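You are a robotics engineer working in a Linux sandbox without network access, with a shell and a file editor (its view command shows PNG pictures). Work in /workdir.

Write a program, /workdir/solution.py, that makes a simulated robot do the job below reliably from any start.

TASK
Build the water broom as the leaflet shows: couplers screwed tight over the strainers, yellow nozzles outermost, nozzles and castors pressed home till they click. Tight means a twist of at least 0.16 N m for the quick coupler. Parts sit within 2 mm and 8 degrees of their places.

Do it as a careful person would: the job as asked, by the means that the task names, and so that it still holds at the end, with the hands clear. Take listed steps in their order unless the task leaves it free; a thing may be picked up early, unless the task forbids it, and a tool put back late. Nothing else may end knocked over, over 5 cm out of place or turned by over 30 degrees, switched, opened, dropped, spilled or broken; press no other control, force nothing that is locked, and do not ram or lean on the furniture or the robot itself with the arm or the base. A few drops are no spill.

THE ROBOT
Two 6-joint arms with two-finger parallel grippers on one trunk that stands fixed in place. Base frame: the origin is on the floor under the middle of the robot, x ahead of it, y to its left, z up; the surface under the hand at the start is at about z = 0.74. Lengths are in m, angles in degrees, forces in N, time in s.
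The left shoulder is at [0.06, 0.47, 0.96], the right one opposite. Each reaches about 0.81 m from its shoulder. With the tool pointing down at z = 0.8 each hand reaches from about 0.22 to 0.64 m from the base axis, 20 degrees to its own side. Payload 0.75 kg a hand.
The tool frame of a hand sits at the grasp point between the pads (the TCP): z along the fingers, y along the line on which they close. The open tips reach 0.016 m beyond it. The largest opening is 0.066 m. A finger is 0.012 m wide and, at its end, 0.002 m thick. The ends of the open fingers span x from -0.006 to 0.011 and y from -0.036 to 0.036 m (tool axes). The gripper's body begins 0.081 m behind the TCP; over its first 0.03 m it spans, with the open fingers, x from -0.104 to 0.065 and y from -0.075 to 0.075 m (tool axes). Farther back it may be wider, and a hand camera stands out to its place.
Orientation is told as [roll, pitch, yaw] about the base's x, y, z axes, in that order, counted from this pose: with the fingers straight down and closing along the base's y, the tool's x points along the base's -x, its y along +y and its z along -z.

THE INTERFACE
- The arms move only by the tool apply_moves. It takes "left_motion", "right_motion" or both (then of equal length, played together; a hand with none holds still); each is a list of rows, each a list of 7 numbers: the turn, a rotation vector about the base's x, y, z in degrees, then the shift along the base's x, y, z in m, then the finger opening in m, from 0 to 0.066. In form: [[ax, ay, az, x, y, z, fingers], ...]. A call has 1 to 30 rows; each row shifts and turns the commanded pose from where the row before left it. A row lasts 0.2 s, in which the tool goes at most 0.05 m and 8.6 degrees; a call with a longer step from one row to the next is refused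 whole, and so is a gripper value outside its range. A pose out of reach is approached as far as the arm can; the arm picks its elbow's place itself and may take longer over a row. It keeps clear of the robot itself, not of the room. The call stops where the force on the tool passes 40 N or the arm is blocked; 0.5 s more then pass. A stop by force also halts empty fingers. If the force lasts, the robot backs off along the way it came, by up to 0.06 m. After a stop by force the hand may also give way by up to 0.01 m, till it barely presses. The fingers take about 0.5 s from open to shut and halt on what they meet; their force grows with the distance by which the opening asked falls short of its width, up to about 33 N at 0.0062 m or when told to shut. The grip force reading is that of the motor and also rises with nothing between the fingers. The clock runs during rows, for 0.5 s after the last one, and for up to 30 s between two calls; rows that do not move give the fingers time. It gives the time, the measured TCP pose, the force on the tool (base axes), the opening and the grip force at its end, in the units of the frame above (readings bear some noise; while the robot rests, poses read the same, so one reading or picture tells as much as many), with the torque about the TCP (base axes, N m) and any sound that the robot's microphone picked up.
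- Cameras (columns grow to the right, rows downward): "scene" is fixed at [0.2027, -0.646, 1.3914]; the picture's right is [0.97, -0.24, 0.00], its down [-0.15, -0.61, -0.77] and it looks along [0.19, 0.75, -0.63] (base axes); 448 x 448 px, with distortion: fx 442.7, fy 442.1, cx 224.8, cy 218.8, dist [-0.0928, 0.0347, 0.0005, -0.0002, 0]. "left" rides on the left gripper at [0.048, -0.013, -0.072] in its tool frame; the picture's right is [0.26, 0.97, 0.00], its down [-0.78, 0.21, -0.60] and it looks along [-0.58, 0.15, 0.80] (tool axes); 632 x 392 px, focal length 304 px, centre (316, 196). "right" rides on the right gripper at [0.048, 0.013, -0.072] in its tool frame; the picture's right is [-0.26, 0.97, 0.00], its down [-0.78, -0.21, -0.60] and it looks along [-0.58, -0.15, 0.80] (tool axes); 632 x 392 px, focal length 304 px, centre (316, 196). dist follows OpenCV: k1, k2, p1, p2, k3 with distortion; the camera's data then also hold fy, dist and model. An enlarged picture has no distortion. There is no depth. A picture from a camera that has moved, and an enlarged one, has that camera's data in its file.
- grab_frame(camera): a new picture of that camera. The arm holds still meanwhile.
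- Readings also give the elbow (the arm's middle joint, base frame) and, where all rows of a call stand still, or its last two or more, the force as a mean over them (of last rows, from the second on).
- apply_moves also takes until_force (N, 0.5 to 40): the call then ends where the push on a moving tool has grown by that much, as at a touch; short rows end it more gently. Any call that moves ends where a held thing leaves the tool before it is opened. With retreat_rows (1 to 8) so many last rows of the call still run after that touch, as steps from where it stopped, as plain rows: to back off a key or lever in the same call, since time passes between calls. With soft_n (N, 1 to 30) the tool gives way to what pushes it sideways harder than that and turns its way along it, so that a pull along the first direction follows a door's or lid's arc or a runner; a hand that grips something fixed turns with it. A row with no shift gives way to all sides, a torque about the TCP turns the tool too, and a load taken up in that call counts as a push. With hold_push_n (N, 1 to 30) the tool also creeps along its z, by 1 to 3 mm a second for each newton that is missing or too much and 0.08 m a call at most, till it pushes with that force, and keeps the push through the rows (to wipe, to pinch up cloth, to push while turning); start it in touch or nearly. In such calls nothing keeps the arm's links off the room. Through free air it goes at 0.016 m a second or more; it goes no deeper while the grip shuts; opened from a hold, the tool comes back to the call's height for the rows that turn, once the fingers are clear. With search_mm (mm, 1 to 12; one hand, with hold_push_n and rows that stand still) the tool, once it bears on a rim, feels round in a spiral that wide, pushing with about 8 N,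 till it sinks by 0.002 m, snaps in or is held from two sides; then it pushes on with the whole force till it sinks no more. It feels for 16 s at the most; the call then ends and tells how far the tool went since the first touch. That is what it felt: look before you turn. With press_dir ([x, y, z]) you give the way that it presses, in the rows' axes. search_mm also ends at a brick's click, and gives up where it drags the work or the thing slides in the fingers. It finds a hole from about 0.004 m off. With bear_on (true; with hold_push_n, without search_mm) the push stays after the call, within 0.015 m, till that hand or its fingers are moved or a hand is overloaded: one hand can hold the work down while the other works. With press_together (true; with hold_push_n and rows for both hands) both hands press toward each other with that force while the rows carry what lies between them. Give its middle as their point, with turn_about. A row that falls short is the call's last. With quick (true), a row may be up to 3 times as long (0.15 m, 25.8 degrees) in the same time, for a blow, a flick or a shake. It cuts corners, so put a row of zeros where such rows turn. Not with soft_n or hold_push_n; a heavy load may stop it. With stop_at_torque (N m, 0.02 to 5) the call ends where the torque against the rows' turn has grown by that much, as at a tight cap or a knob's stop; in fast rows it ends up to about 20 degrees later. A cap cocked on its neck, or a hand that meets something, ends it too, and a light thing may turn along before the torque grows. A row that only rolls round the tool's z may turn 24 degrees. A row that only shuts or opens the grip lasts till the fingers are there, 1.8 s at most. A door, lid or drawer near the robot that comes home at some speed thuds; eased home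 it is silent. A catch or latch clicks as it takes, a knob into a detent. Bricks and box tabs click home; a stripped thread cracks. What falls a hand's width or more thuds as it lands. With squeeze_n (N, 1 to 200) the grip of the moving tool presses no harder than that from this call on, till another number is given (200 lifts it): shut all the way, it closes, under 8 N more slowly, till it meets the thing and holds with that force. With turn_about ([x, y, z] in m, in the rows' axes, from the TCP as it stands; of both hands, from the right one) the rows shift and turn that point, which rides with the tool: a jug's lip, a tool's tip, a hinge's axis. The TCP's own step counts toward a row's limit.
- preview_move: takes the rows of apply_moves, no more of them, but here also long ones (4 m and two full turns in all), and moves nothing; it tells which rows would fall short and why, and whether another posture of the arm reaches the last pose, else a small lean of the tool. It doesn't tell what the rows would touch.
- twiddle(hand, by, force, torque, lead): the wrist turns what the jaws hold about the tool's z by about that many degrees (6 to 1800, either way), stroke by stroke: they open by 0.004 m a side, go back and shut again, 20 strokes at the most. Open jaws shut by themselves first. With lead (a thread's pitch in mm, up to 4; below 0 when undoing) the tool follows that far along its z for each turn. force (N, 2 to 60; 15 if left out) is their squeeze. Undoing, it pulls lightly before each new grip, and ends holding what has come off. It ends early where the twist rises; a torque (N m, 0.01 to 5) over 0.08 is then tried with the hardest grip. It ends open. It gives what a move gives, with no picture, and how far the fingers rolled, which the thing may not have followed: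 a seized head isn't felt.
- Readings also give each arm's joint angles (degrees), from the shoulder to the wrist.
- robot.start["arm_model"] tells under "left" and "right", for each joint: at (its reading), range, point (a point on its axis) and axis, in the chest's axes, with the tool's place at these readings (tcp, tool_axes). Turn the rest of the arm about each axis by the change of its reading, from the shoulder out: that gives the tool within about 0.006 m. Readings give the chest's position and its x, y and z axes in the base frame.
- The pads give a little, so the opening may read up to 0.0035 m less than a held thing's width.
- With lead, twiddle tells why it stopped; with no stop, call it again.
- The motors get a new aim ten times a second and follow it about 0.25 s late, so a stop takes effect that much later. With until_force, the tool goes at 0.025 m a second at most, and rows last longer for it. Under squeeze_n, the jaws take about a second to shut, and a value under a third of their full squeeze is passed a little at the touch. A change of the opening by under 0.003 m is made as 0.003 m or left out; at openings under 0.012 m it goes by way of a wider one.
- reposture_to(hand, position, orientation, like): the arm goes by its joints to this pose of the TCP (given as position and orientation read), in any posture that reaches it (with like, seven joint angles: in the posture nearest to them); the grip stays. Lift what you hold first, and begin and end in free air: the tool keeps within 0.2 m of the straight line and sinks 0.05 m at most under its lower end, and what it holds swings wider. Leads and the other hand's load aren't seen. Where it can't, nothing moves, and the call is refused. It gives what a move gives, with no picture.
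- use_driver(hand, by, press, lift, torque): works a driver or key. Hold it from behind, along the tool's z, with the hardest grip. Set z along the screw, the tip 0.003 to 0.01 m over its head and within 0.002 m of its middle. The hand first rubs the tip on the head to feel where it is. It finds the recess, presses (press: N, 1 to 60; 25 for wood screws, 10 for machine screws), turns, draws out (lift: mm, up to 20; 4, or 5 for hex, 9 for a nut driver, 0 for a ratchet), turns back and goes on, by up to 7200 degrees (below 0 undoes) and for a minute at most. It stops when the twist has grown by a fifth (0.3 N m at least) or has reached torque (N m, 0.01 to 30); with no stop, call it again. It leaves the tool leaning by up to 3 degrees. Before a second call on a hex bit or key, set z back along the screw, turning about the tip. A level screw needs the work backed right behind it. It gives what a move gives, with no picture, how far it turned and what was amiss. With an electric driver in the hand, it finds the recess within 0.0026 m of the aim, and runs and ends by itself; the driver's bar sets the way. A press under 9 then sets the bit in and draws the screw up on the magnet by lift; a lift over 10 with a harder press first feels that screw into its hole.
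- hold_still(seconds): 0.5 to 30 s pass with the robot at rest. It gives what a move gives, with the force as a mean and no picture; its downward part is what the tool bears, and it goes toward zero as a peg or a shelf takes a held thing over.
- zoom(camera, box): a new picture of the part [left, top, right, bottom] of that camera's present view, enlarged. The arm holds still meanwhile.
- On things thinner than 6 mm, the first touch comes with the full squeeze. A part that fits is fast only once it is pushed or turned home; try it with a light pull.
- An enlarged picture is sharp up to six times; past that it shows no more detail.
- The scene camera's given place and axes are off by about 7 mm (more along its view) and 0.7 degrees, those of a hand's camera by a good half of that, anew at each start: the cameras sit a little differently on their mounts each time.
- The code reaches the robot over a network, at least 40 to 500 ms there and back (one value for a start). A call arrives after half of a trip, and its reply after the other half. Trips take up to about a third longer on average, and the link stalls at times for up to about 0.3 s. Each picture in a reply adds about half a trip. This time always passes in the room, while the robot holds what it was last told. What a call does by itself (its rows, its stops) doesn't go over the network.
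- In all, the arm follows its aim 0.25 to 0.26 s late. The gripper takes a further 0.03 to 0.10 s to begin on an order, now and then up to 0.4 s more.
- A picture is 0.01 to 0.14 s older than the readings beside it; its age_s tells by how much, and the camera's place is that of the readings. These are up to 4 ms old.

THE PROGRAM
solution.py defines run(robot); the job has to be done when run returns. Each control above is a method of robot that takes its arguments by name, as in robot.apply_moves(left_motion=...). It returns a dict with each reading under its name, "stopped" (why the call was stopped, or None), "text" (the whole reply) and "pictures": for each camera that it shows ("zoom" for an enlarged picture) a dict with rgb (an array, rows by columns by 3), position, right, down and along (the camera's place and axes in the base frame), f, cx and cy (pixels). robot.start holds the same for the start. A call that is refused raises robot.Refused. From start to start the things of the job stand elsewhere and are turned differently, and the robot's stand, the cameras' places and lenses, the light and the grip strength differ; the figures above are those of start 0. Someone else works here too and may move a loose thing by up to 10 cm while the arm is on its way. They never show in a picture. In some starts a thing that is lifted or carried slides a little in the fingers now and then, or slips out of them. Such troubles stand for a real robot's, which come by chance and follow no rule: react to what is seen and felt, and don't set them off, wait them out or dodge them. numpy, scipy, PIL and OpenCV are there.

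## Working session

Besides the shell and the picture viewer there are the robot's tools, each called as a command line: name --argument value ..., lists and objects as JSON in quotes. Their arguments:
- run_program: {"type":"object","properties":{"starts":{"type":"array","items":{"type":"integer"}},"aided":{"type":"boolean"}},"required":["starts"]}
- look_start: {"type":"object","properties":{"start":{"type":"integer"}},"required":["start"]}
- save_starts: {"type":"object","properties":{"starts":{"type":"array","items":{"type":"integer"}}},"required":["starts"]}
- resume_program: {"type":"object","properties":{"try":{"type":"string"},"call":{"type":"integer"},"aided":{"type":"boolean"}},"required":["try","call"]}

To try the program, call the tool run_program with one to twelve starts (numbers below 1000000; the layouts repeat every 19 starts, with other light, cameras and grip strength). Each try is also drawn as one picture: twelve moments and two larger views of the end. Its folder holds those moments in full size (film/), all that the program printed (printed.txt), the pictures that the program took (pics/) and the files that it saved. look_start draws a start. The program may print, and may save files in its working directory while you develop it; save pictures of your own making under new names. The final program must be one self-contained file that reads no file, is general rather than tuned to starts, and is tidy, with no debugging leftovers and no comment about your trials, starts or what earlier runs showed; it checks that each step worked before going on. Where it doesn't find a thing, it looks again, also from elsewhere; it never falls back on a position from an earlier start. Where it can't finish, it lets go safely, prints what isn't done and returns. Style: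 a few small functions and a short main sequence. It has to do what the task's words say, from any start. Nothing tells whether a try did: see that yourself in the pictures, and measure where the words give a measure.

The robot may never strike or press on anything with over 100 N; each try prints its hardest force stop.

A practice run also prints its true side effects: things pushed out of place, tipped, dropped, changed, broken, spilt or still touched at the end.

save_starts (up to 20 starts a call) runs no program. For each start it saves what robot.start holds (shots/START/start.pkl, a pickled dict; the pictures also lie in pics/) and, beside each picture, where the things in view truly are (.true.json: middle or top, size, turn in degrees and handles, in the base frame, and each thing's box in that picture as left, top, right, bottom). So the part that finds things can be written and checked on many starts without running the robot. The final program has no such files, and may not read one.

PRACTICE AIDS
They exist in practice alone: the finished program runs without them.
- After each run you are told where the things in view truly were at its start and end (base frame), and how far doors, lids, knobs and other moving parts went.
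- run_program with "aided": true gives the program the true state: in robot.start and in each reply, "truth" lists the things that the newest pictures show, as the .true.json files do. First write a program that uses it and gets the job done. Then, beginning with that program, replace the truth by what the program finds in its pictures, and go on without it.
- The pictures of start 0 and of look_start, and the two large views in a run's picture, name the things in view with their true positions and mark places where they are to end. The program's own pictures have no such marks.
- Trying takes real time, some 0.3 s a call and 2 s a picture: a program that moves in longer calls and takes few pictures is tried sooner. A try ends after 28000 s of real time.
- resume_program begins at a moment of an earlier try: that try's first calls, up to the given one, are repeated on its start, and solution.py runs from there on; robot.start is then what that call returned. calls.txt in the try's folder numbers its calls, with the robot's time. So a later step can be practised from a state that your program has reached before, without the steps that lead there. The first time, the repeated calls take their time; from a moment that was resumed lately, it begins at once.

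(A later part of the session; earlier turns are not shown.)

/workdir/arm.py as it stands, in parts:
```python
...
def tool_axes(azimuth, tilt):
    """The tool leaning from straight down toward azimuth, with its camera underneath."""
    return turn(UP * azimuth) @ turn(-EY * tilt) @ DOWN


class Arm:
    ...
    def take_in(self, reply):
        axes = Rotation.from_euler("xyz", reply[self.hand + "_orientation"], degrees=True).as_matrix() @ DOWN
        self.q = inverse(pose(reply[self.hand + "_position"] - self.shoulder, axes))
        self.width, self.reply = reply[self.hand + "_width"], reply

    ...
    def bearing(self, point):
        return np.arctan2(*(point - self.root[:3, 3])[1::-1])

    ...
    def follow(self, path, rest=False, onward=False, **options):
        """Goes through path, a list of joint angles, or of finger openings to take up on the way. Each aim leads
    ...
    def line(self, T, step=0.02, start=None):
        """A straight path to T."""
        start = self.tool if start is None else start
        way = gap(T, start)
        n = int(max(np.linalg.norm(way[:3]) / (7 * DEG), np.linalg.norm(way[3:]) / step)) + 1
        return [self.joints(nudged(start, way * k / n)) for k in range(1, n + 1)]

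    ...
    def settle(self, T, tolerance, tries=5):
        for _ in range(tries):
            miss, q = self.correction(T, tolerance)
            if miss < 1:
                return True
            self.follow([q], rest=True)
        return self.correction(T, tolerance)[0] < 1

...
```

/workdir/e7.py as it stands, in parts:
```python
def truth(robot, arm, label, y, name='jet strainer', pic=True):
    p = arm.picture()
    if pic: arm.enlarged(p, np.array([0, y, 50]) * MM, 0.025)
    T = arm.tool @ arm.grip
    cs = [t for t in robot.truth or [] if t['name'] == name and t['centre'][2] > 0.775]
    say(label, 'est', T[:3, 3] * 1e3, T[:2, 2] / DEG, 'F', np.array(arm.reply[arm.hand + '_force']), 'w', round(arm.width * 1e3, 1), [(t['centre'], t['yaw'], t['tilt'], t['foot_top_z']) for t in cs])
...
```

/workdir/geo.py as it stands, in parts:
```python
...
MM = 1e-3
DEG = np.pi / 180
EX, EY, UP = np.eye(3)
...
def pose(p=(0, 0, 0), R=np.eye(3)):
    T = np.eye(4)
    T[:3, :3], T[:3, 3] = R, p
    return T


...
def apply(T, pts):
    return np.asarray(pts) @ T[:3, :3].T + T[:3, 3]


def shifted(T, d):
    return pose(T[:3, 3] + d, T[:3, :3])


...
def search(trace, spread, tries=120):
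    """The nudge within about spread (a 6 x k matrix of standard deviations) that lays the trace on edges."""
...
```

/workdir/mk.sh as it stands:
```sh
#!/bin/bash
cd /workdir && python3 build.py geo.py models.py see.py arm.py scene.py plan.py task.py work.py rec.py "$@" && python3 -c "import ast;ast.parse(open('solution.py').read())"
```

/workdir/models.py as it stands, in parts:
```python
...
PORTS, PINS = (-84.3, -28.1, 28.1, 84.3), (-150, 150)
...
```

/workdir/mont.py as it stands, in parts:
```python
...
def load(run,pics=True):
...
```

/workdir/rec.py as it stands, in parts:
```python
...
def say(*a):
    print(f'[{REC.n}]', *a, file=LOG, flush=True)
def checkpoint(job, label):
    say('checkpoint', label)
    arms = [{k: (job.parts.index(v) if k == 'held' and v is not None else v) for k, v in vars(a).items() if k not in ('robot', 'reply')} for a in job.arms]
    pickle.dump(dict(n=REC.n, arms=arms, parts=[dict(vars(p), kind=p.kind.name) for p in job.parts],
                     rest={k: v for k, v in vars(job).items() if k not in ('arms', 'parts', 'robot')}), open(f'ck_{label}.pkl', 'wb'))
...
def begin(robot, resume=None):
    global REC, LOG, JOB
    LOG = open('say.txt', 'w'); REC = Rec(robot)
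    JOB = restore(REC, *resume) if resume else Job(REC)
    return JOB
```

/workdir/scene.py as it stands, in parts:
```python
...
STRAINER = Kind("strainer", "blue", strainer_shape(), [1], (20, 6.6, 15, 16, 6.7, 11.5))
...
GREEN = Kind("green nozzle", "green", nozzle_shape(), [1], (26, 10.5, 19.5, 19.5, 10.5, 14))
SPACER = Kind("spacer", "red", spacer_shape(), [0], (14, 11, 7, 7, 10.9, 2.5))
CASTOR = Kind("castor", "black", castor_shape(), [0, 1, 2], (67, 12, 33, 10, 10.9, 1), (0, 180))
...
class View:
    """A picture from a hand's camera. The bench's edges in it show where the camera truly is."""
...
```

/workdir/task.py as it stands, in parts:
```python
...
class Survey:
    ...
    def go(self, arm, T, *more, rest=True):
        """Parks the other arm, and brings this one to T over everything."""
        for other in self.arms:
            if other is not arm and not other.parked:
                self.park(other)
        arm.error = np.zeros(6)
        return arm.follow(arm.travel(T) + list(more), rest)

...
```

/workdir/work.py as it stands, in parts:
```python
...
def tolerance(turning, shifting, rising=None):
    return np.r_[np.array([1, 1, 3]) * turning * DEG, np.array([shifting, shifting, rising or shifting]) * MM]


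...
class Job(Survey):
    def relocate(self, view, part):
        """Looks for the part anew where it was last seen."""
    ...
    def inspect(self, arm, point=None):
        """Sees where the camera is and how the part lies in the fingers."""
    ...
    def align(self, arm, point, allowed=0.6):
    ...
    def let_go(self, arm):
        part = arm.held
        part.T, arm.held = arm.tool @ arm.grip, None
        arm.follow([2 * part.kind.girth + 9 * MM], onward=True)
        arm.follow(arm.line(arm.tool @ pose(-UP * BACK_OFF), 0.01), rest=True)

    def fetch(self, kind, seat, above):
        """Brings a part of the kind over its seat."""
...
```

```bash
cd /workdir && python3 - <<'EOF'
s=open('e7.py').read()
s=s[:s.index('def run')]+'''def search(robot, arm, push, wide=4):
    arm.take_in(robot.apply_moves(**{arm.hand + '_motion': [[0, 0, 0, 0, 0, 0, 0]] * 10}, hold_push_n=push, search_mm=wide, press_dir=[0, 0, -1]))
    arm.lag, arm.aim = 0 * arm.lag, arm.q
    say({k: v for k, v in arm.reply.items() if not k.startswith(('left', 'right', 'chest', 'text', 'pic', 'truth'))})
def run(robot):
    job = begin(robot, ('019_start4', 'd')); robot = job.robot
    arm = job.arms[1]
    part = arm.held
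    arm.follow([0.044, 0.044], onward=True)
    job.let_go(arm)
    y = PORTS[2]
    part.T, part.seat = pose(np.array([0, y, 33]) * MM), y
    job.parts = [p for p in job.parts if p.kind is not STRAINER]
    job.relocate(View(arm, job.parts), part)
    say('coupler', part.T[:3, 3] * 1e3)
    seat = np.array([0, y, 55.5]) * MM
    arm = job.fetch(GREEN, seat, 0.021)
    job.align(arm, seat + UP * 0.016, 1.2)
    checkpoint(job, 'n')
    truth(robot, arm, 'hover', y, 'green nozzle')
    for push in (4, 12, 25):
        search(robot, arm, push)
        truth(robot, arm, f'searched {push}', y, 'green nozzle')
        job.inspect(arm, seat + UP * 0.005)
    part = arm.held
    job.let_go(arm)
    job.relocate(View(arm, job.parts), part)
    say('nozzle', part.T[:3, 3] * 1e3)
    part.seat = y
    checkpoint(job, 'n2')
    y = PINS[0]
    seat = np.array([0, y, 33]) * MM
    arm = job.fetch(SPACER, seat, 0.041)
    job.align(arm, seat + UP * 0.036, 1.2)
    truth(robot, arm, 'hover', y, 'height spacer')
    search(robot, arm, 2)
    truth(robot, arm, f'searched', y, 'height spacer')
    part = arm.held
    job.let_go(arm)
    part.T, part.seat = pose(seat), y
    job.relocate(View(arm, job.parts), part)
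    say('spacer', part.T[:3, 3] * 1e3)
    checkpoint(job, 'sp')
    seat = np.array([0, y, 47]) * MM
    arm = job.fetch(CASTOR, seat, 0.027)
    job.align(arm, seat + UP * 0.022, 1.2)
    checkpoint(job, 'ca')
    truth(robot, arm, 'hover', y, 'swivel castor')
    for push in (4, 12, 25):
        search(robot, arm, push)
        truth(robot, arm, f'searched {push}', y, 'swivel castor')
        job.inspect(arm, seat + UP * 0.005)
    part = arm.held
    job.let_go(arm)
    job.relocate(View(arm, job.parts), part)
    say('castor', part.T[:3, 3] * 1e3)
    checkpoint(job, 'ca2')
'''
open('e7.py','w').write(s)
EOF
./mk.sh e7.py
```

```text
(no output)
```

resume_program --try "019_start4" --call 345 --aided true

```text
start 4: the program crashed; ended at 462 s after 4 calls; force stops 0; side effects: none; picture: runs/022_start4/film.png
truly, at the start (base frame, m): jet strainer middle [0.301, -0.059, 0.75], turned 33.0 degrees; jet strainer middle [0.501, 0.019, 0.75], turned -61.0 degrees; jet strainer middle [0.475, 0.235, 0.75], turned 33.0 degrees; jet strainer middle [0.492, -0.268, 0.75], turned -134.0 degrees; height spacer middle [0.497, 0.097, 0.747], turned 172.0 degrees; height spacer middle [0.337, -0.187, 0.747], turned -93.0 degrees; quick coupler middle [0.339, -0.237, 0.753], turned -176.0 degrees; quick coupler middle [0.351, 0.213, 0.753], turned -10.0 degrees; quick coupler middle [0.3, -0.15, 0.753], turned -68.0 degrees; quick coupler middle [0.486, 0.148, 0.753], turned 171.0 degrees; yellow nozzle middle [0.351, 0.114, 0.75], turned 21.0 degrees; green nozzle middle [0.345, 0.067, 0.75], turned -62.0 degrees; green nozzle middle [0.349, 0.016, 0.75], turned 127.0 degrees; yellow nozzle middle [0.565, -0.226, 0.75], turned -162.0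 degrees; swivel castor middle [0.436, -0.003, 0.752], turned -57.0 degrees; swivel castor middle [0.391, -0.137, 0.769], turned 68.0 degrees
truly, at the end (base frame, m): jet strainer middle [0.403, 0.017, 0.746], turned -31.0 degrees; jet strainer middle [0.684, 0.044, 0.75], turned -156.0 degrees; jet strainer middle [0.491, -0.09, 0.75], turned -30.0 degrees; height spacer middle [0.497, 0.097, 0.747], turned 172.0 degrees; height spacer middle [0.337, -0.187, 0.747], turned -93.0 degrees; quick coupler middle [0.339, -0.237, 0.753], turned -176.0 degrees; quick coupler middle [0.351, 0.213, 0.753], turned -10.0 degrees; quick coupler middle [0.55, 0.023, 0.792], turned -169.0 degrees; quick coupler middle [0.486, 0.148, 0.753], turned 171.0 degrees; yellow nozzle middle [0.351, 0.114, 0.75], turned 21.0 degrees; green nozzle middle [0.345, 0.067, 0.75], turned -62.0 degrees; green nozzle middle [0.349, 0.016, 0.75], turned 127.0 degrees; yellow nozzle middle [0.565, -0.226, 0.75], turned -162.0 degrees; swivel castor middle [0.436, -0.003, 0.752], turned -57.0 degrees; swivel castor middle [0.391, -0.137, 0.769], turned 68.0 degrees; spray bar middle [0.572, -0.005, 0.777], turned -90.0 degrees
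Traceback (most recent call last):
  File "solution.py", line 1296, in run
    job.relocate(View(arm, job.parts), part)
                 ~~~~^^^^^^^^^^^^^^^^
  File "solution.py", line 786, in __init__
    fits = [self.fit_bench([self.pic], arm.tool, sway)]
            ~~~~~~~~~~~~~~^^^^^^^^^^^^^^^^^^^^^^^^^^^^
  File "solution.py", line 801, in fit_bench
    T, share, count, information = fit(pics, [(shape, inv(here) @ A) for shape, A in self.fixed], T, axes @ sway,
                                   ~~~^^^^^^^^^^^^^^^^^^^^^^^^^^^^^^^^^^^^^^^^^^^^^^^^^^^^^^^^^^^^^^^^^^^^^^^^^^^
  File "solution.py", line 421, in fit
    x = search(seen[-1], freedom)
TypeError: search() missing 1 required positional argument: 'push'
```

```bash
cd /workdir && cut -c1-330 runs/022_start4/say.txt | grep -v "aligned\|TEXT stopped"
```

```text
(no output)
```

```bash
cd /workdir && sed -i 's/def search(robot/def seek(robot/; s/ search(robot, arm/ seek(robot, arm/' e7.py && ./mk.sh e7.py
```

```text
(no output)
```

resume_program --try "019_start4" --call 345 --aided true

```text
start 4: the program ran to its end; ended at 683 s after 132 calls; force stops 0; side effects: none; picture: runs/023_start4/film.png
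truly, at the start (base frame, m): jet strainer middle [0.301, -0.059, 0.75], turned 33.0 degrees; jet strainer middle [0.501, 0.019, 0.75], turned -61.0 degrees; jet strainer middle [0.475, 0.235, 0.75], turned 33.0 degrees; jet strainer middle [0.492, -0.268, 0.75], turned -134.0 degrees; height spacer middle [0.497, 0.097, 0.747], turned 172.0 degrees; height spacer middle [0.337, -0.187, 0.747], turned -93.0 degrees; quick coupler middle [0.339, -0.237, 0.753], turned -176.0 degrees; quick coupler middle [0.351, 0.213, 0.753], turned -10.0 degrees; quick coupler middle [0.3, -0.15, 0.753], turned -68.0 degrees; quick coupler middle [0.486, 0.148, 0.753], turned 171.0 degrees; yellow nozzle middle [0.351, 0.114, 0.75], turned 21.0 degrees; green nozzle middle [0.345, 0.067, 0.75], turned -62.0 degrees; green nozzle middle [0.349, 0.016, 0.75], turned 127.0 degrees; yellow nozzle middle [0.565, -0.226, 0.75], turned -162.0 degrees; swivel castor middle [0.436, -0.003, 0.752], turned -57.0 degrees; swivel castor middle [0.391, -0.137, 0.769], turned 68.0 degrees
truly, at the end (base frame, m): jet strainer middle [0.684, 0.044, 0.75], turned -156.0 degrees; jet strainer middle [0.491, -0.09, 0.75], turned -30.0 degrees; height spacer middle [0.497, 0.097, 0.747], turned 172.0 degrees; height spacer middle [0.551, -0.154, 0.781], turned -135.0 degrees; quick coupler middle [0.339, -0.237, 0.753], turned -176.0 degrees; quick coupler middle [0.551, 0.023, 0.792], turned -168.0 degrees; yellow nozzle middle [0.351, 0.114, 0.75], turned 21.0 degrees; green nozzle middle [0.55, 0.023, 0.81], turned -165.0 degrees; green nozzle middle [0.349, 0.016, 0.75], turned 127.0 degrees; yellow nozzle middle [0.565, -0.226, 0.75], turned -162.0 degrees; swivel castor middle [0.436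, -0.003, 0.752], turned -57.0 degrees; swivel castor middle [0.55, -0.152, 0.822], turned 95.0 degrees; spray bar middle [0.573, -0.005, 0.777], turned -90.0 degrees; adjusting knob middle [0.505, 0.53, 0.853], turned -90.0 degrees; broom leaflet middle [0.799, 0.018, 0.873], turned -91.0 degrees
```

```bash
cd /workdir && cut -c1-330 runs/023_start4/say.txt | grep -v "aligned\|TEXT stopped"
```

```text
[350]   relocate True 0.74 663 1 [-0.1 -0.6 -0.2 -1.1 -0.9 -0.1] score 1.03 401 [-0.2 -0.9 10.8  0.7  0.2  0.1]
[350] coupler [ 0.7 28.3 33.1]
[350] move green nozzle [-204.3   72.2   10.1] left tilt -70.0 direct False merit 1.6220032212639215
[354]   relocate True 0.82 882 1 [-0.1  0.5 -0.  -0.2  0.7  1.6] score 0.84 370 [-0.  -0.  -0.  -0.6  0.1  1.1]
[355]   approach miss [-0.3 -0.1  0.4  3.  -0.7 -0.4]
[358]   settled miss [ 0.3 -0.1 -0.8  1.2  0.9  0.6]
[359]   width 19.5 want 21.0
[362]   inhand 0.63 282 [-0.   0.2 -0.  -0.  -0.2 -0.3] bench True 0.83 493 1 [ 0.1  0.1  0.1 -0.3 -0.4  0.4]
[365]   inhand 0.62 282 [-0.   0.  -0.1 -0.1  0.1  0.2] bench True 0.91 132 1 [ 0.1  0.4  0.1 -0.9  0.1  1.2]
[368] move green nozzle [-254.3  -62.1   11.1] left tilt 52.0 direct True merit 2.2470061204919314
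[372]   relocate True 0.75 174 1 [-0.2  0.2 -0.  -0.4 -0.8  1. ] score 0.93 371 [-0.2  0.1  3.   2.7 -0.6 -0.8]
[373]   approach miss [-0.3 -0.3 -0.1  1.6 -1.2  2.8]
[374]   settled miss [-0.5  0.1  0.3  0.4 -0.3  1. ]
[375]   width 19.5 want 21.0
[378]   inhand 0.74 335 [-0.1 -0.5  0.2  0.3 -0.2 -0.5] bench False 0.82 82 1 [ 0.2 -0.  -0.2  0.4  0.3  0.1]
[381]   inhand 0.77 302 [-0.1 -0.4  0.2 -0.9  0.4  3. ] bench True 0.78 164 1 [ 0.  -0.6 -0.2 -0.9  0.9 -0.4]
[381]   refine 0.82 359 [-0.1 -0.4  0.2 -0.5 -0.   0.2] part at [ 0.1 26.1 77.2] axis [ 2.1 -1.7]
[385]   inhand 0.78 313 [ 0.   0.1 -0.   0.1 -0.  -0.1] bench True 0.78 225 1 [-0.1 -0.2 -0.1  0.3  0.  -0.3]
[385]   refine 0.82 434 [-0.1  0.  -0.1 -0.1  0.   0.1] part at [ 1.2 29.  71.3] axis [ 0.6 -0.6]
[389]   inhand 0.77 310 [-0.  -0.1  0.1 -0.1  0.1  0.1] bench True 0.79 225 1 [ 0.1  0.1 -0.   0.3 -0.1  0. ]
[389]   refine 0.82 435 [-0.  -0.  -0.  -0.2 -0.   0.1] part at [ 0.3 28.  72.2] axis [ 0.2 -0.3]
[389] checkpoint n
[391] hover est [ 0.3 27.9 72.2] [ 0.2 -0.3] F [0.2 0.2 0.3] w 19.5 [([0.55, 0.023, 0.827], -162.0, 0, [0.814, 0.84])]
[392]    STOPPED stopped in row 10 (left hand): it sank and bears again, or is held from two sides; the commanded pose is now the measured one
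[392]    TEXT the left tool went since the first touch: [-0.0009, 0.0008, -0.0066]
[392] {'stopped': 'stopped in row 10 (left hand): it sank and bears again, or is held from two sides; the commanded pose is now the measured one', 'time': 535.9, 'the left tool went since the first touch': [-0.0009, 0.0008, -0.0066], 'stopped in row 10 (left hand)': 'it sank and bears again, or is held from two sides; the comman
[394] searched 4 est [ 1.2 27.2 61.4] [-0.8  0.2] F [-1.6  0.8  2.1] w 19.5 [([0.55, 0.022, 0.817], -163.0, 1, [0.803, 0.83])]
[396]   inhand 0.63 317 [-0.3  1.3  0.4  0.3  0.1 -0.6] bench True 0.72 387 1 [-0.2 -0.3 -0.4  0.2  1.   0. ]
[396]   refine 0.74 702 [ 0.1  0.   0.2  0.1 -0.1 -0.1] part at [ 1.  28.3 61.5] axis [ 0.1 -0.5]
[397]    STOPPED stopped in row 10 (left hand): it sank and bears again, or is held from two sides; the commanded pose is now the measured one
[397]    TEXT the left tool went since the first touch: [-0.0003, 0.0014, -0.0072]
[397]    TEXT heard: snap
[397] {'stopped': 'stopped in row 10 (left hand): it sank and bears again, or is held from two sides; the commanded pose is now the measured one', 'time': 551.6, 'the left tool went since the first touch': [-0.0003, 0.0014, -0.0072], 'heard': 'snap', 'stopped in row 10 (left hand)': 'it sank and bears again, or is held from two 
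[399] searched 12 est [ 2.9 29.2 54.9] [-1.5  0.4] F [-1.7  2.1  4.6] w 19.5 [([0.551, 0.023, 0.81], -165.0, 1, [0.797, 0.824])]
[401]   inhand 0.56 320 [-0.1  2.3  0.1  0.3  0.1 -1.8] bench True 0.7 460 1 [ 0.  -0.9 -0.1 -1.1 -1.2 -0.4]
[401]   refine 0.69 708 [-0.  -0.1  0.1  0.  -0.  -0.1] part at [ 0.8 28.6 55.3] axis [-0.2 -0.4]
[402]    TEXT the left tool went since the first touch: [-0.0028, 0.0004, -0.0015]
[402] {'stopped': None, 'time': 570.1, 'the left tool went since the first touch': [-0.0028, 0.0004, -0.0015]}
[404] searched 25 est [ 0.7 27.9 54.3] [-3.3  1.1] F [-1.5  2.2 11.2] w 19.5 [([0.55, 0.023, 0.81], -165.0, 1, [0.797, 0.824])]
[406]   inhand 0.59 317 [-0.1  0.9  0.2 -0.3  0.1 -0.9] bench True 0.71 420 1 [ 0.1  0.8 -0.2  0.9  0.3  0.8]
[406]   refine 0.66 670 [ 0.   0.   0.1  0.2 -0.  -0.1] part at [ 0.9 28.6 55.6] axis [-1.8  0.5]
[410]   relocate True 0.72 815 1 [ 0.1  0.1  0.5  0.5  0.1 -1.9] score 0.89 345 [ 0.7 -0.5  0.   0.1 -0.   0.2]
[410] nozzle [ 1.  28.5 55.7]
[410] checkpoint n2
[410] move spacer [-212.7 -182.1    9.2] right tilt 25.0 direct True merit 1.9956309395183711
[414]   relocate True 0.83 946 1 [-0.2  0.1 -0.3  0.5  0.   0.3] score 1.09 214 [ 0.2  0.4  0.  -0.4 -0.3 -1.4]
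[415]   approach miss [ 0.3  0.1  0.8 -1.2  2.9  0. ]
[416]   settled miss [ 0.2  0.5  0.5  0.5 -0.7 -0.1]
[417]   width 20.5 want 21.8
[420]   inhand 0.61 161 [ 0.6 -1.6 -0.3 -1.1 -0.1  1.4] bench True 0.81 655 1 [-0.   0.1  0.1 -0.4  0.2  0.1]
[423]   inhand 0.76 162 [ 1.   0.6 -0.4  0.9 -0.2  1.5] bench True 0.71 392 1 [-0.  -0.1  0.1  0.5 -0.4 -1.2]
[423]   refine 0.69 511 [-0.2 -0.1  0.1  0.2  0.3 -0.5] part at [  -2.  -147.7   63.6] axis [-0.1  2.3]
[427]   inhand 0.77 162 [ 0.1  0.  -0.1 -0.  -0.   0.1] bench True 0.71 496 1 [ 0.3 -0.4  0.  -0.7  0.1  0.6]
[427]   refine 0.69 703 [ 0.  -0.  -0.1 -0.4 -0.2  0.2] part at [  -1.  -149.6   69.8] axis [ 0.4 -0.3]
[429] hover est [  -1.2 -149.7   69.6] [ 0.4 -0.3] F [ 3.2  2.2 -0.3] w 20.5 [([0.547, -0.155, 0.82], -136.0, 177, [0.812, 0.828])]
[430]    STOPPED stopped in row 10 (right hand): it sank and bears again, or is held from two sides; the commanded pose is now the measured one
[430]    TEXT the right tool went since the first touch: [-0.0004, -0.0009, -0.0322]
[430] {'stopped': 'stopped in row 10 (right hand): it sank and bears again, or is held from two sides; the commanded pose is now the measured one', 'time': 612.1, 'the right tool went since the first touch': [-0.0004, -0.0009, -0.0322], 'stopped in row 10 (right hand)': 'it sank and bears again, or is held from two sides; the co
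[432] searched est [   1.  -148.8   31.4] [-0.5 -1. ] F [-1.  -1.8  0.5] w 20.5 [([0.55, -0.154, 0.781], -136.0, 178, [0.774, 0.789])]
[436]   relocate True 0.73 562 1 [ 0.1  0.5  0.2  1.3 -0.2 -0.2] score 1.0 185 [ 0.6 -0.7  0.   0.6  0.6 -0.7]
[436] spacer [   0.6 -149.4   32.3]
[436] checkpoint sp
[436] move castor [-158.9 -133.9   28.2] right tilt 52.0 direct True merit 2.246034319297651
[439]   relocate True 0.86 404 1 [0.2 0.8 0.1 1.5 0.4 1.2] score 1.12 331 [-0.1 -0.   0.1 -0.7 -1.1  1. ]
[440]   approach miss [-0.   0.4 -0.1 -1.8 -0.5 -1.5]
[441]   settled miss [-0.1 -0.   0.1  0.5 -0.   0.1]
[442]   width 21.1 want 21.8
[445]   inhand 0.9 232 [-0.6  0.1  0.1 -0.8  0.3 -0.5] bench False 0.89 95 1 [ 0.1  0.1  0.  -0.  -0.3  0.2]
[448]   inhand 0.9 225 [ 0.1 -0.4  0.  -0.4 -0.   0.5] bench True 0.78 185 1 [ 0.7  0.2 -0.9  0.3 -1.3  0.2]
[448]   refine 0.82 386 [ 0.1  0.1 -0.3 -0.   0.1 -0. ] part at [   0.3 -150.1   73.3] axis [0.3 0.4]
[452]   inhand 0.89 225 [-0.3  0.1 -0.3  0.   0.  -0.1] bench True 0.84 194 1 [ 0.2  0.5 -0.3  0.3  0.  -0.2]
[452]   refine 0.85 415 [-0.   0.1 -0.1  0.1  0.  -0. ] part at [   1.4 -149.    68.6] axis [ 0.5 -0.3]
[456]   inhand 0.9 225 [ 0.3  0.   0.2  0.  -0.  -0. ] bench True 0.84 193 1 [ 0.1 -0.  -0.  -0.1 -0.2  0.2]
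[456]   refine 0.85 412 [-0.   0.   0.  -0.   0.1  0.1] part at [   0.7 -149.4   69.7] axis [ 0.3 -0.1]
[456] checkpoint ca
[458] hover est [   0.8 -149.3   69.8] [ 0.2 -0.1] F [-0.8 -0.6  0.6] w 21.1 [([0.549, -0.15, 0.845], 94.0, 1, [0.811, 0.878])]
[459]    STOPPED stopped in row 10 (right hand): it sank and bears again, or is held from two sides; the commanded pose is now the measured one
[459]    TEXT the right tool went since the first touch: [-0.0008, -0.0015, -0.0174]
[459] {'stopped': 'stopped in row 10 (right hand): it sank and bears again, or is held from two sides; the commanded pose is now the measured one', 'time': 648.5, 'the right tool went since the first touch': [-0.0008, -0.0015, -0.0174], 'stopped in row 10 (right hand)': 'it sank and bears again, or is held from two sides; the co
[461] searched 4 est [   1.6 -150.1   48.2] [-1.  -0.8] F [-1.5 -1.2  2. ] w 21.1 [([0.549, -0.151, 0.823], 94.0, 1, [0.789, 0.857])]
[463]   inhand 0.86 250 [ 0.3  2.3  0.6  2.   0.6 -2.1] bench True 0.72 226 7 [-1.1 -1.   0.5 -0.1  0.8 -0.5]
[463]   refine 0.71 504 [ 0.  -0.3  0.1 -0.  -0.1 -0.1] part at [  -1.  -149.1   47.5] axis [-0. -0.]
[464]    TEXT the right tool went since the first touch: [-0.0019, -0.0009, -0.0006]
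[464] {'stopped': None, 'time': 667.0, 'the right tool went since the first touch': [-0.0019, -0.0009, -0.0006]}
[466] searched 12 est [  -1.6 -149.5   47.1] [-3.1 -1. ] F [5.1 2.2 8.1] w 20.8 [([0.548, -0.152, 0.823], 95.0, 2, [0.789, 0.857])]
[468]   inhand 0.86 231 [-0.3  2.5 -0.3  0.   0.1 -0.5] bench True 0.8 220 1 [-0.2 -0.1 -0.2 -0.2  0.4 -0. ]
[468]   refine 0.78 456 [ 0.  -0.   0.  -0.1 -0.  -0. ] part at [  -2.3 -149.2   47.3] axis [-0.7 -0.5]
[469]    STOPPED stopped in row 10 (right hand): it sank and bears again, or is held from two sides; the commanded pose is now the measured one
[469]    TEXT the right tool went since the first touch: [0.0023, 0.0005, -0.0031]
[469]    TEXT heard: snap
[469] {'stopped': 'stopped in row 10 (right hand): it sank and bears again, or is held from two sides; the commanded pose is now the measured one', 'time': 678.1, 'the right tool went since the first touch': [0.0023, 0.0005, -0.0031], 'heard': 'snap', 'stopped in row 10 (right hand)': 'it sank and bears again, or is held from tw
[471] searched 25 est [   0.4 -149.    44.5] [-2.2 -1.3] F [-2.3 -1.3  3.5] w 21.1 [([0.55, -0.152, 0.822], 95.0, 0, [0.788, 0.855])]
[473]   inhand 0.9 233 [ 0.1  2.9 -1.3 -0.8 -0.3 -1.8] bench True 0.77 218 1 [-0.  -0.4 -0.2 -0.6  0.5  0.2]
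[473]   refine 0.75 450 [-0.  -0.3 -0.  -0.2  0.  -0. ] part at [  -1.4 -149.    46.3] axis [-0.1  0. ]
[477]   relocate True 0.72 319 1 [ 0.1  0.1  0.5  0.2 -0.4 -1.1] score 1.18 295 [-0.2 -1.5  1.4  2.7 -0.8  0.2]
[477] castor [   1.3 -149.7   46.5]
[477] checkpoint ca2
```

View /workdir/runs/023_start4/film.png

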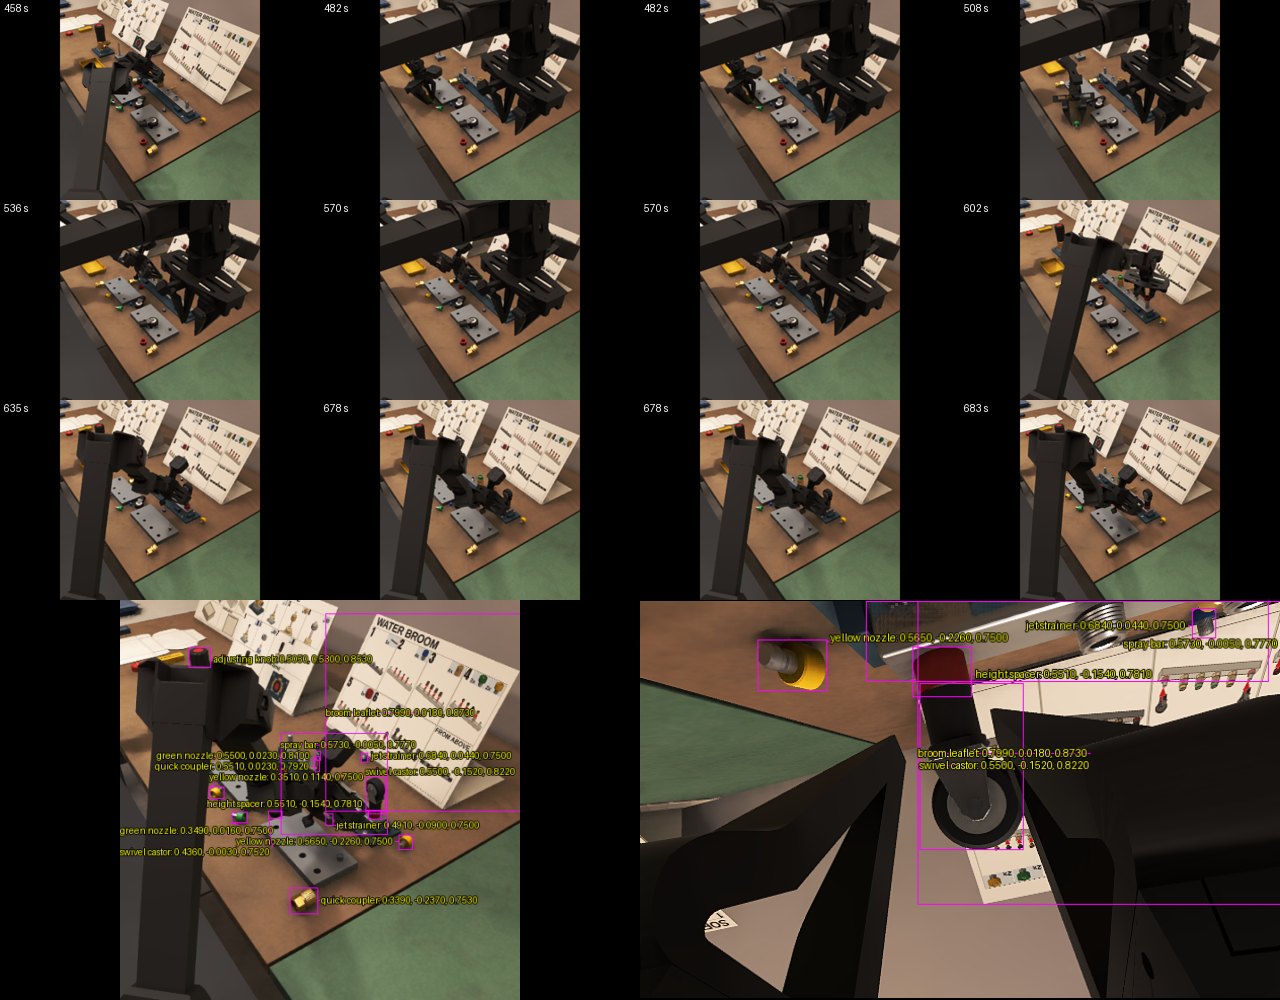

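```bash
cd /workdir && python3 - <<'EOF'
from mont import load
import numpy as np
np.set_printoptions(precision=1,suppress=True)
for n,k,r,dt in load('023_start4',False):
    if n=='apply_moves' and (390<=r['n']<=409 or 428<=r['n']<=435 or 458<=r['n']):
        h='left' if 'left_motion' in k else 'right'
        rows=np.array(k[h+'_motion'])
        print(r['n'],h,len(rows),'cmd',rows[:,3:6].sum(0)*1e3,'pos',np.array(r[h+'_position'])*1e3,r[h+'_orientation'],'F',r[h+'_force'],r[h+'_width'],{a:b for a,b in k.items() if 'motion' not in a},r.get('heard'),round(dt,1))
EOF
ls v | head -50
```

```text
392 left 10 cmd [0. 0. 0.] pos [532.2  14.3 835.2] [-4.6, -52.2, -12.4] F [-1.6, 0.8, 2.1] 0.0195 {'hold_push_n': 4, 'search_mm': 4, 'press_dir': [0, 0, -1]} None 18.4
397 left 10 cmd [0. 0. 0.] pos [532.6  16.1 827.2] [-5.4, -53.6, -13.0] F [-1.7, 2.1, 4.6] 0.0195 {'hold_push_n': 12, 'search_mm': 4, 'press_dir': [0, 0, -1]} snap 28.4
402 left 10 cmd [0. 0. 0.] pos [530.4  16.2 824.4] [-6.9, -56.4, -11.6] F [-1.5, 2.2, 11.2] 0.0195 {'hold_push_n': 25, 'search_mm': 4, 'press_dir': [0, 0, -1]} None 39.9
407 left 1 cmd [0. 0. 0.] pos [526.6  12.1 824.3] [-6.5, -56.7, -12.8] F [2.1, -0.5, 10.1] 0.0307 {} None 1.8
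408 left 8 cmd [-32.6  11.2  20.3] pos [484.2  30.  815.2] [-4.7, -53.2, -13.8] F [-0.5, 0.7, -1.2] 0.0304 {} None 2.1
430 right 10 cmd [0. 0. 0.] pos [ 550.2 -158.6  798.2] [4.4, -23.4, 25.6] F [-1.0, -1.8, 0.5] 0.0205 {'hold_push_n': 2, 'search_mm': 4, 'press_dir': [0, 0, -1]} None 9.7
433 right 1 cmd [0. 0. 0.] pos [ 550.8 -159.1  798.5] [4.0, -23.5, 25.9] F [1.2, -0.1, 0.1] 0.0304 {} None 1.5
434 right 8 cmd [-14.4  -9.4  36.1] pos [ 535.9 -168.6  831.8] [3.9, -23.2, 26.0] F [1.5, 1.3, -0.9] 0.0304 {} None 1.5
459 right 10 cmd [0. 0. 0.] pos [ 544.5 -163.7  807.4] [2.0, -53.1, -1.2] F [-1.5, -1.2, 2.0] 0.0211 {'hold_push_n': 4, 'search_mm': 4, 'press_dir': [0, 0, -1]} None 12.3
464 right 10 cmd [0. 0. 0.] pos [ 543.4 -164.7  807.1] [3.7, -56.3, -2.4] F [5.1, 2.2, 8.1] 0.0208 {'hold_push_n': 12, 'search_mm': 4, 'press_dir': [0, 0, -1]} None 36.8
469 right 10 cmd [0. 0. 0.] pos [ 545.4 -164.5  803.8] [5.2, -57.7, -4.9] F [-2.3, -1.3, 3.5] 0.0211 {'hold_push_n': 25, 'search_mm': 4, 'press_dir': [0, 0, -1]} snap 21.0
474 right 1 cmd [0. 0. 0.] pos [ 545.  -165.3  803.2] [4.7, -57.5, -4.7] F [-1.5, -0.3, -0.3] 0.031 {} None 1.7
475 right 8 cmd [-34.5  -1.   20.2] pos [ 510.7 -165.2  822.3] [4.8, -57.4, -4.9] F [0.3, 1.2, -1.0] 0.031 {} None 1.7
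a.png
b.png
```

```bash
cd /workdir && python3 - <<'EOF'
s=open('e7.py').read()
s=s[:s.index('def run')]+'''def st(arm, label):
    r = arm.reply
    say(label, np.array(r[arm.hand + '_position']) * 1e3, r[arm.hand + '_orientation'], r[arm.hand + '_force'], r.get('heard'), r['time'])
def run(robot):
    job = begin(robot, ('023_start4', 'ca')); robot = job.robot
    arm = job.arms[1]
    y = PINS[0]
    seek(robot, arm, 3); st(arm, 'seek')
    seek(robot, arm, 3); st(arm, 'seek')
    arm.take_in(robot.apply_moves(right_motion=[[0, 0, 0, 0, 0, -0.004, 0]] * 5, until_force=1)); st(arm, 'until')
    arm.aim = arm.q
    part = arm.held
    job.let_go(arm); st(arm, 'backed')
    job.relocate(View(arm, job.parts), part)
    say('castor', part.T[:3, 3] * 1e3, part.T[:2, 2] / DEG)
    part.seat = y
    checkpoint(job, 'top')
    top = apply(part.T, np.array([3, 0, 67.3]) * MM)
    R = tool_axes(arm.bearing(top), 35 * DEG)
    T = pose(top + UP * 0.006 - R @ (np.array([6, 0, 16]) * MM), R)
    arm.opening = 0.0
    job.go(arm, shifted(T, UP * 0.01))
    View(arm, job.parts)
    arm.settle(T, tolerance(2, 1, 1.5), 3); st(arm, 'over')
    truth(robot, arm, 'over', y, 'swivel castor')
    for push in (12, 18, 26):
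        arm.take_in(robot.apply_moves(right_motion=[[0, 0, 0, 0, 0, 0, 0]] * 15, hold_push_n=push, press_dir=[0, 0, -1])); st(arm, f'pressed {push}')
        truth(robot, arm, 'pressed', y, 'swivel castor')
        if arm.reply.get('heard'): break
    arm.follow(arm.line(shifted(arm.tool, UP * 0.04), 0.01), rest=True); st(arm, 'lifted')
    truth(robot, arm, 'end', y, 'swivel castor')
'''
open('e7.py','w').write(s)
EOF
./mk.sh e7.py
```

```text
(no output)
```

resume_program --try "023_start4" --call 456 --aided true

```text
start 4: the program ran to its end; ended at 706 s after 25 calls; force stops 0; side effects: wb castor is still touched; picture: runs/024_start4/film.png
truly, at the start (base frame, m): jet strainer middle [0.301, -0.059, 0.75], turned 33.0 degrees; jet strainer middle [0.501, 0.019, 0.75], turned -61.0 degrees; jet strainer middle [0.475, 0.235, 0.75], turned 33.0 degrees; jet strainer middle [0.492, -0.268, 0.75], turned -134.0 degrees; height spacer middle [0.497, 0.097, 0.747], turned 172.0 degrees; height spacer middle [0.337, -0.187, 0.747], turned -93.0 degrees; quick coupler middle [0.339, -0.237, 0.753], turned -176.0 degrees; quick coupler middle [0.351, 0.213, 0.753], turned -10.0 degrees; quick coupler middle [0.3, -0.15, 0.753], turned -68.0 degrees; quick coupler middle [0.486, 0.148, 0.753], turned 171.0 degrees; yellow nozzle middle [0.351, 0.114, 0.75], turned 21.0 degrees; green nozzle middle [0.345, 0.067, 0.75], turned -62.0 degrees; green nozzle middle [0.349, 0.016, 0.75], turned 127.0 degrees; yellow nozzle middle [0.565, -0.226, 0.75], turned -162.0 degrees; swivel castor middle [0.436, -0.003, 0.752], turned -57.0 degrees; swivel castor middle [0.391, -0.137, 0.769], turned 68.0 degrees
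truly, at the end (base frame, m): jet strainer middle [0.403, 0.017, 0.746], turned -31.0 degrees; jet strainer middle [0.684, 0.044, 0.75], turned -156.0 degrees; jet strainer middle [0.491, -0.09, 0.75], turned -30.0 degrees; height spacer middle [0.497, 0.097, 0.747], turned 172.0 degrees; height spacer middle [0.547, -0.155, 0.782], turned -136.0 degrees; quick coupler middle [0.339, -0.237, 0.753], turned -176.0 degrees; quick coupler middle [0.351, 0.213, 0.753], turned -10.0 degrees; quick coupler middle [0.547, 0.023, 0.793], turned -168.0 degrees; quick coupler middle [0.486, 0.148, 0.753], turned 171.0 degrees; green nozzle middle [0.545, 0.023, 0.811], turned -164.0 degrees; green nozzle middle [0.349, 0.016, 0.75], turned 127.0 degrees; yellow nozzle middle [0.565, -0.226, 0.75], turned -162.0 degrees; swivel castor middle [0.436, -0.003, 0.752], turned -57.0 degrees; swivel castor middle [0.544, -0.152, 0.823], turned 88.0 degrees; spray bar middle [0.57, -0.005, 0.781], turned -90.0 degrees; broom leaflet middle [0.799, 0.018, 0.873], turned -91.0 degrees
```

```bash
cd /workdir && cut -c1-230 runs/024_start4/say.txt | grep -v "aligned\|TEXT stopped\|{'stopped"
```

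```text
[457]    STOPPED stopped in row 10 (right hand): it sank and bears again, or is held from two sides; the commanded pose is now the measured one
[457]    TEXT the right tool went since the first touch: [0.0019, -0.0033, -0.0173]
[457] seek [ 548.4 -164.3  807.3] [1.7, -52.4, -1.5] [-1.8, -0.7, 2.2] None 662.4
[458]    TEXT the right tool went since the first touch: [-0.0043, 0.0001, 0.0005]
[458] seek [ 544.6 -164.4  808.1] [3.3, -55.5, -3.2] [12.0, 5.7, 1.3] None 680.0
[459]    STOPPED stopped in row 3 (right hand): the force on the tool changed by as much as was asked; the commanded pose now lies on the row's line, as far along as the tool got
[459] until [ 545.  -164.5  808. ] [3.8, -55.7, -3.7] [1.3, -0.6, -1.1] None 681.2
[461] backed [ 511.1 -165.7  828.9] [3.5, -55.3, -3.8] [-0.5, -0.7, -0.1] None 684.4
[463]   relocate True 0.69 280 12 [-1.1 -1.8  1.  -0.8  1.4 -1.5] score 1.15 286 [-1.7  2.7 -5.4 -1.6  0.8 -2.1]
[463] castor [   0.5 -150.1   47.5] [-0.9  0.2]
[463] checkpoint top
[467] over [ 549.6 -158.3  879.6] [2.3, -33.5, 29.4] [-1.0, -0.7, -0.3] None 691.8
[469] over est [   0.2 -147.4  117.3] [14.   9.6] F [-1.  -0.7 -0.3] w 0.0 [([0.55, -0.152, 0.823], 87.0, 0, [0.789, 0.856])]
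[470] pressed 12 [ 557.9 -155.5  875. ] [3.0, -36.6, 28.5] [-3.5, -2.1, 12.3] None 695.6
[472] pressed est [   9.2 -143.5  113.2] [11.8  7.5] F [-3.5 -2.1 12.3] w 0.0 [([0.554, -0.151, 0.824], 86.0, 4, [0.789, 0.858])]
[473] pressed 18 [ 564.9 -154.5  866.2] [2.8, -38.6, 28.4] [-0.7, -3.2, 18.5] None 699.5
[475] pressed est [  16.5 -141.6  104.5] [10.1  6.6] F [-0.7 -3.2 18.5] w 0.0 [([0.55, -0.151, 0.822], 87.0, 2, [0.788, 0.856])]
[476]    TEXT heard: snap
[476] pressed 26 [ 572.2 -151.4  860.2] [3.2, -40.9, 27.8] [-1.5, -3.2, 27.6] snap 703.4
[478] pressed est [  24.1 -138.    98.9] [8.2 5.2] F [-1.5 -3.2 27.6] w 0.0 [([0.55, -0.151, 0.822], 87.0, 1, [0.788, 0.856])]
[479] lifted [ 561.8 -153.5  862.8] [3.2, -37.5, 28.1] [10.9, 6.9, 3.7] None 705.9
[481] end est [  13.  -140.8  101.4] [11.1  6.8] F [10.9  6.9  3.7] w 0.0 [([0.544, -0.152, 0.823], 88.0, 5, [0.788, 0.857])]
```

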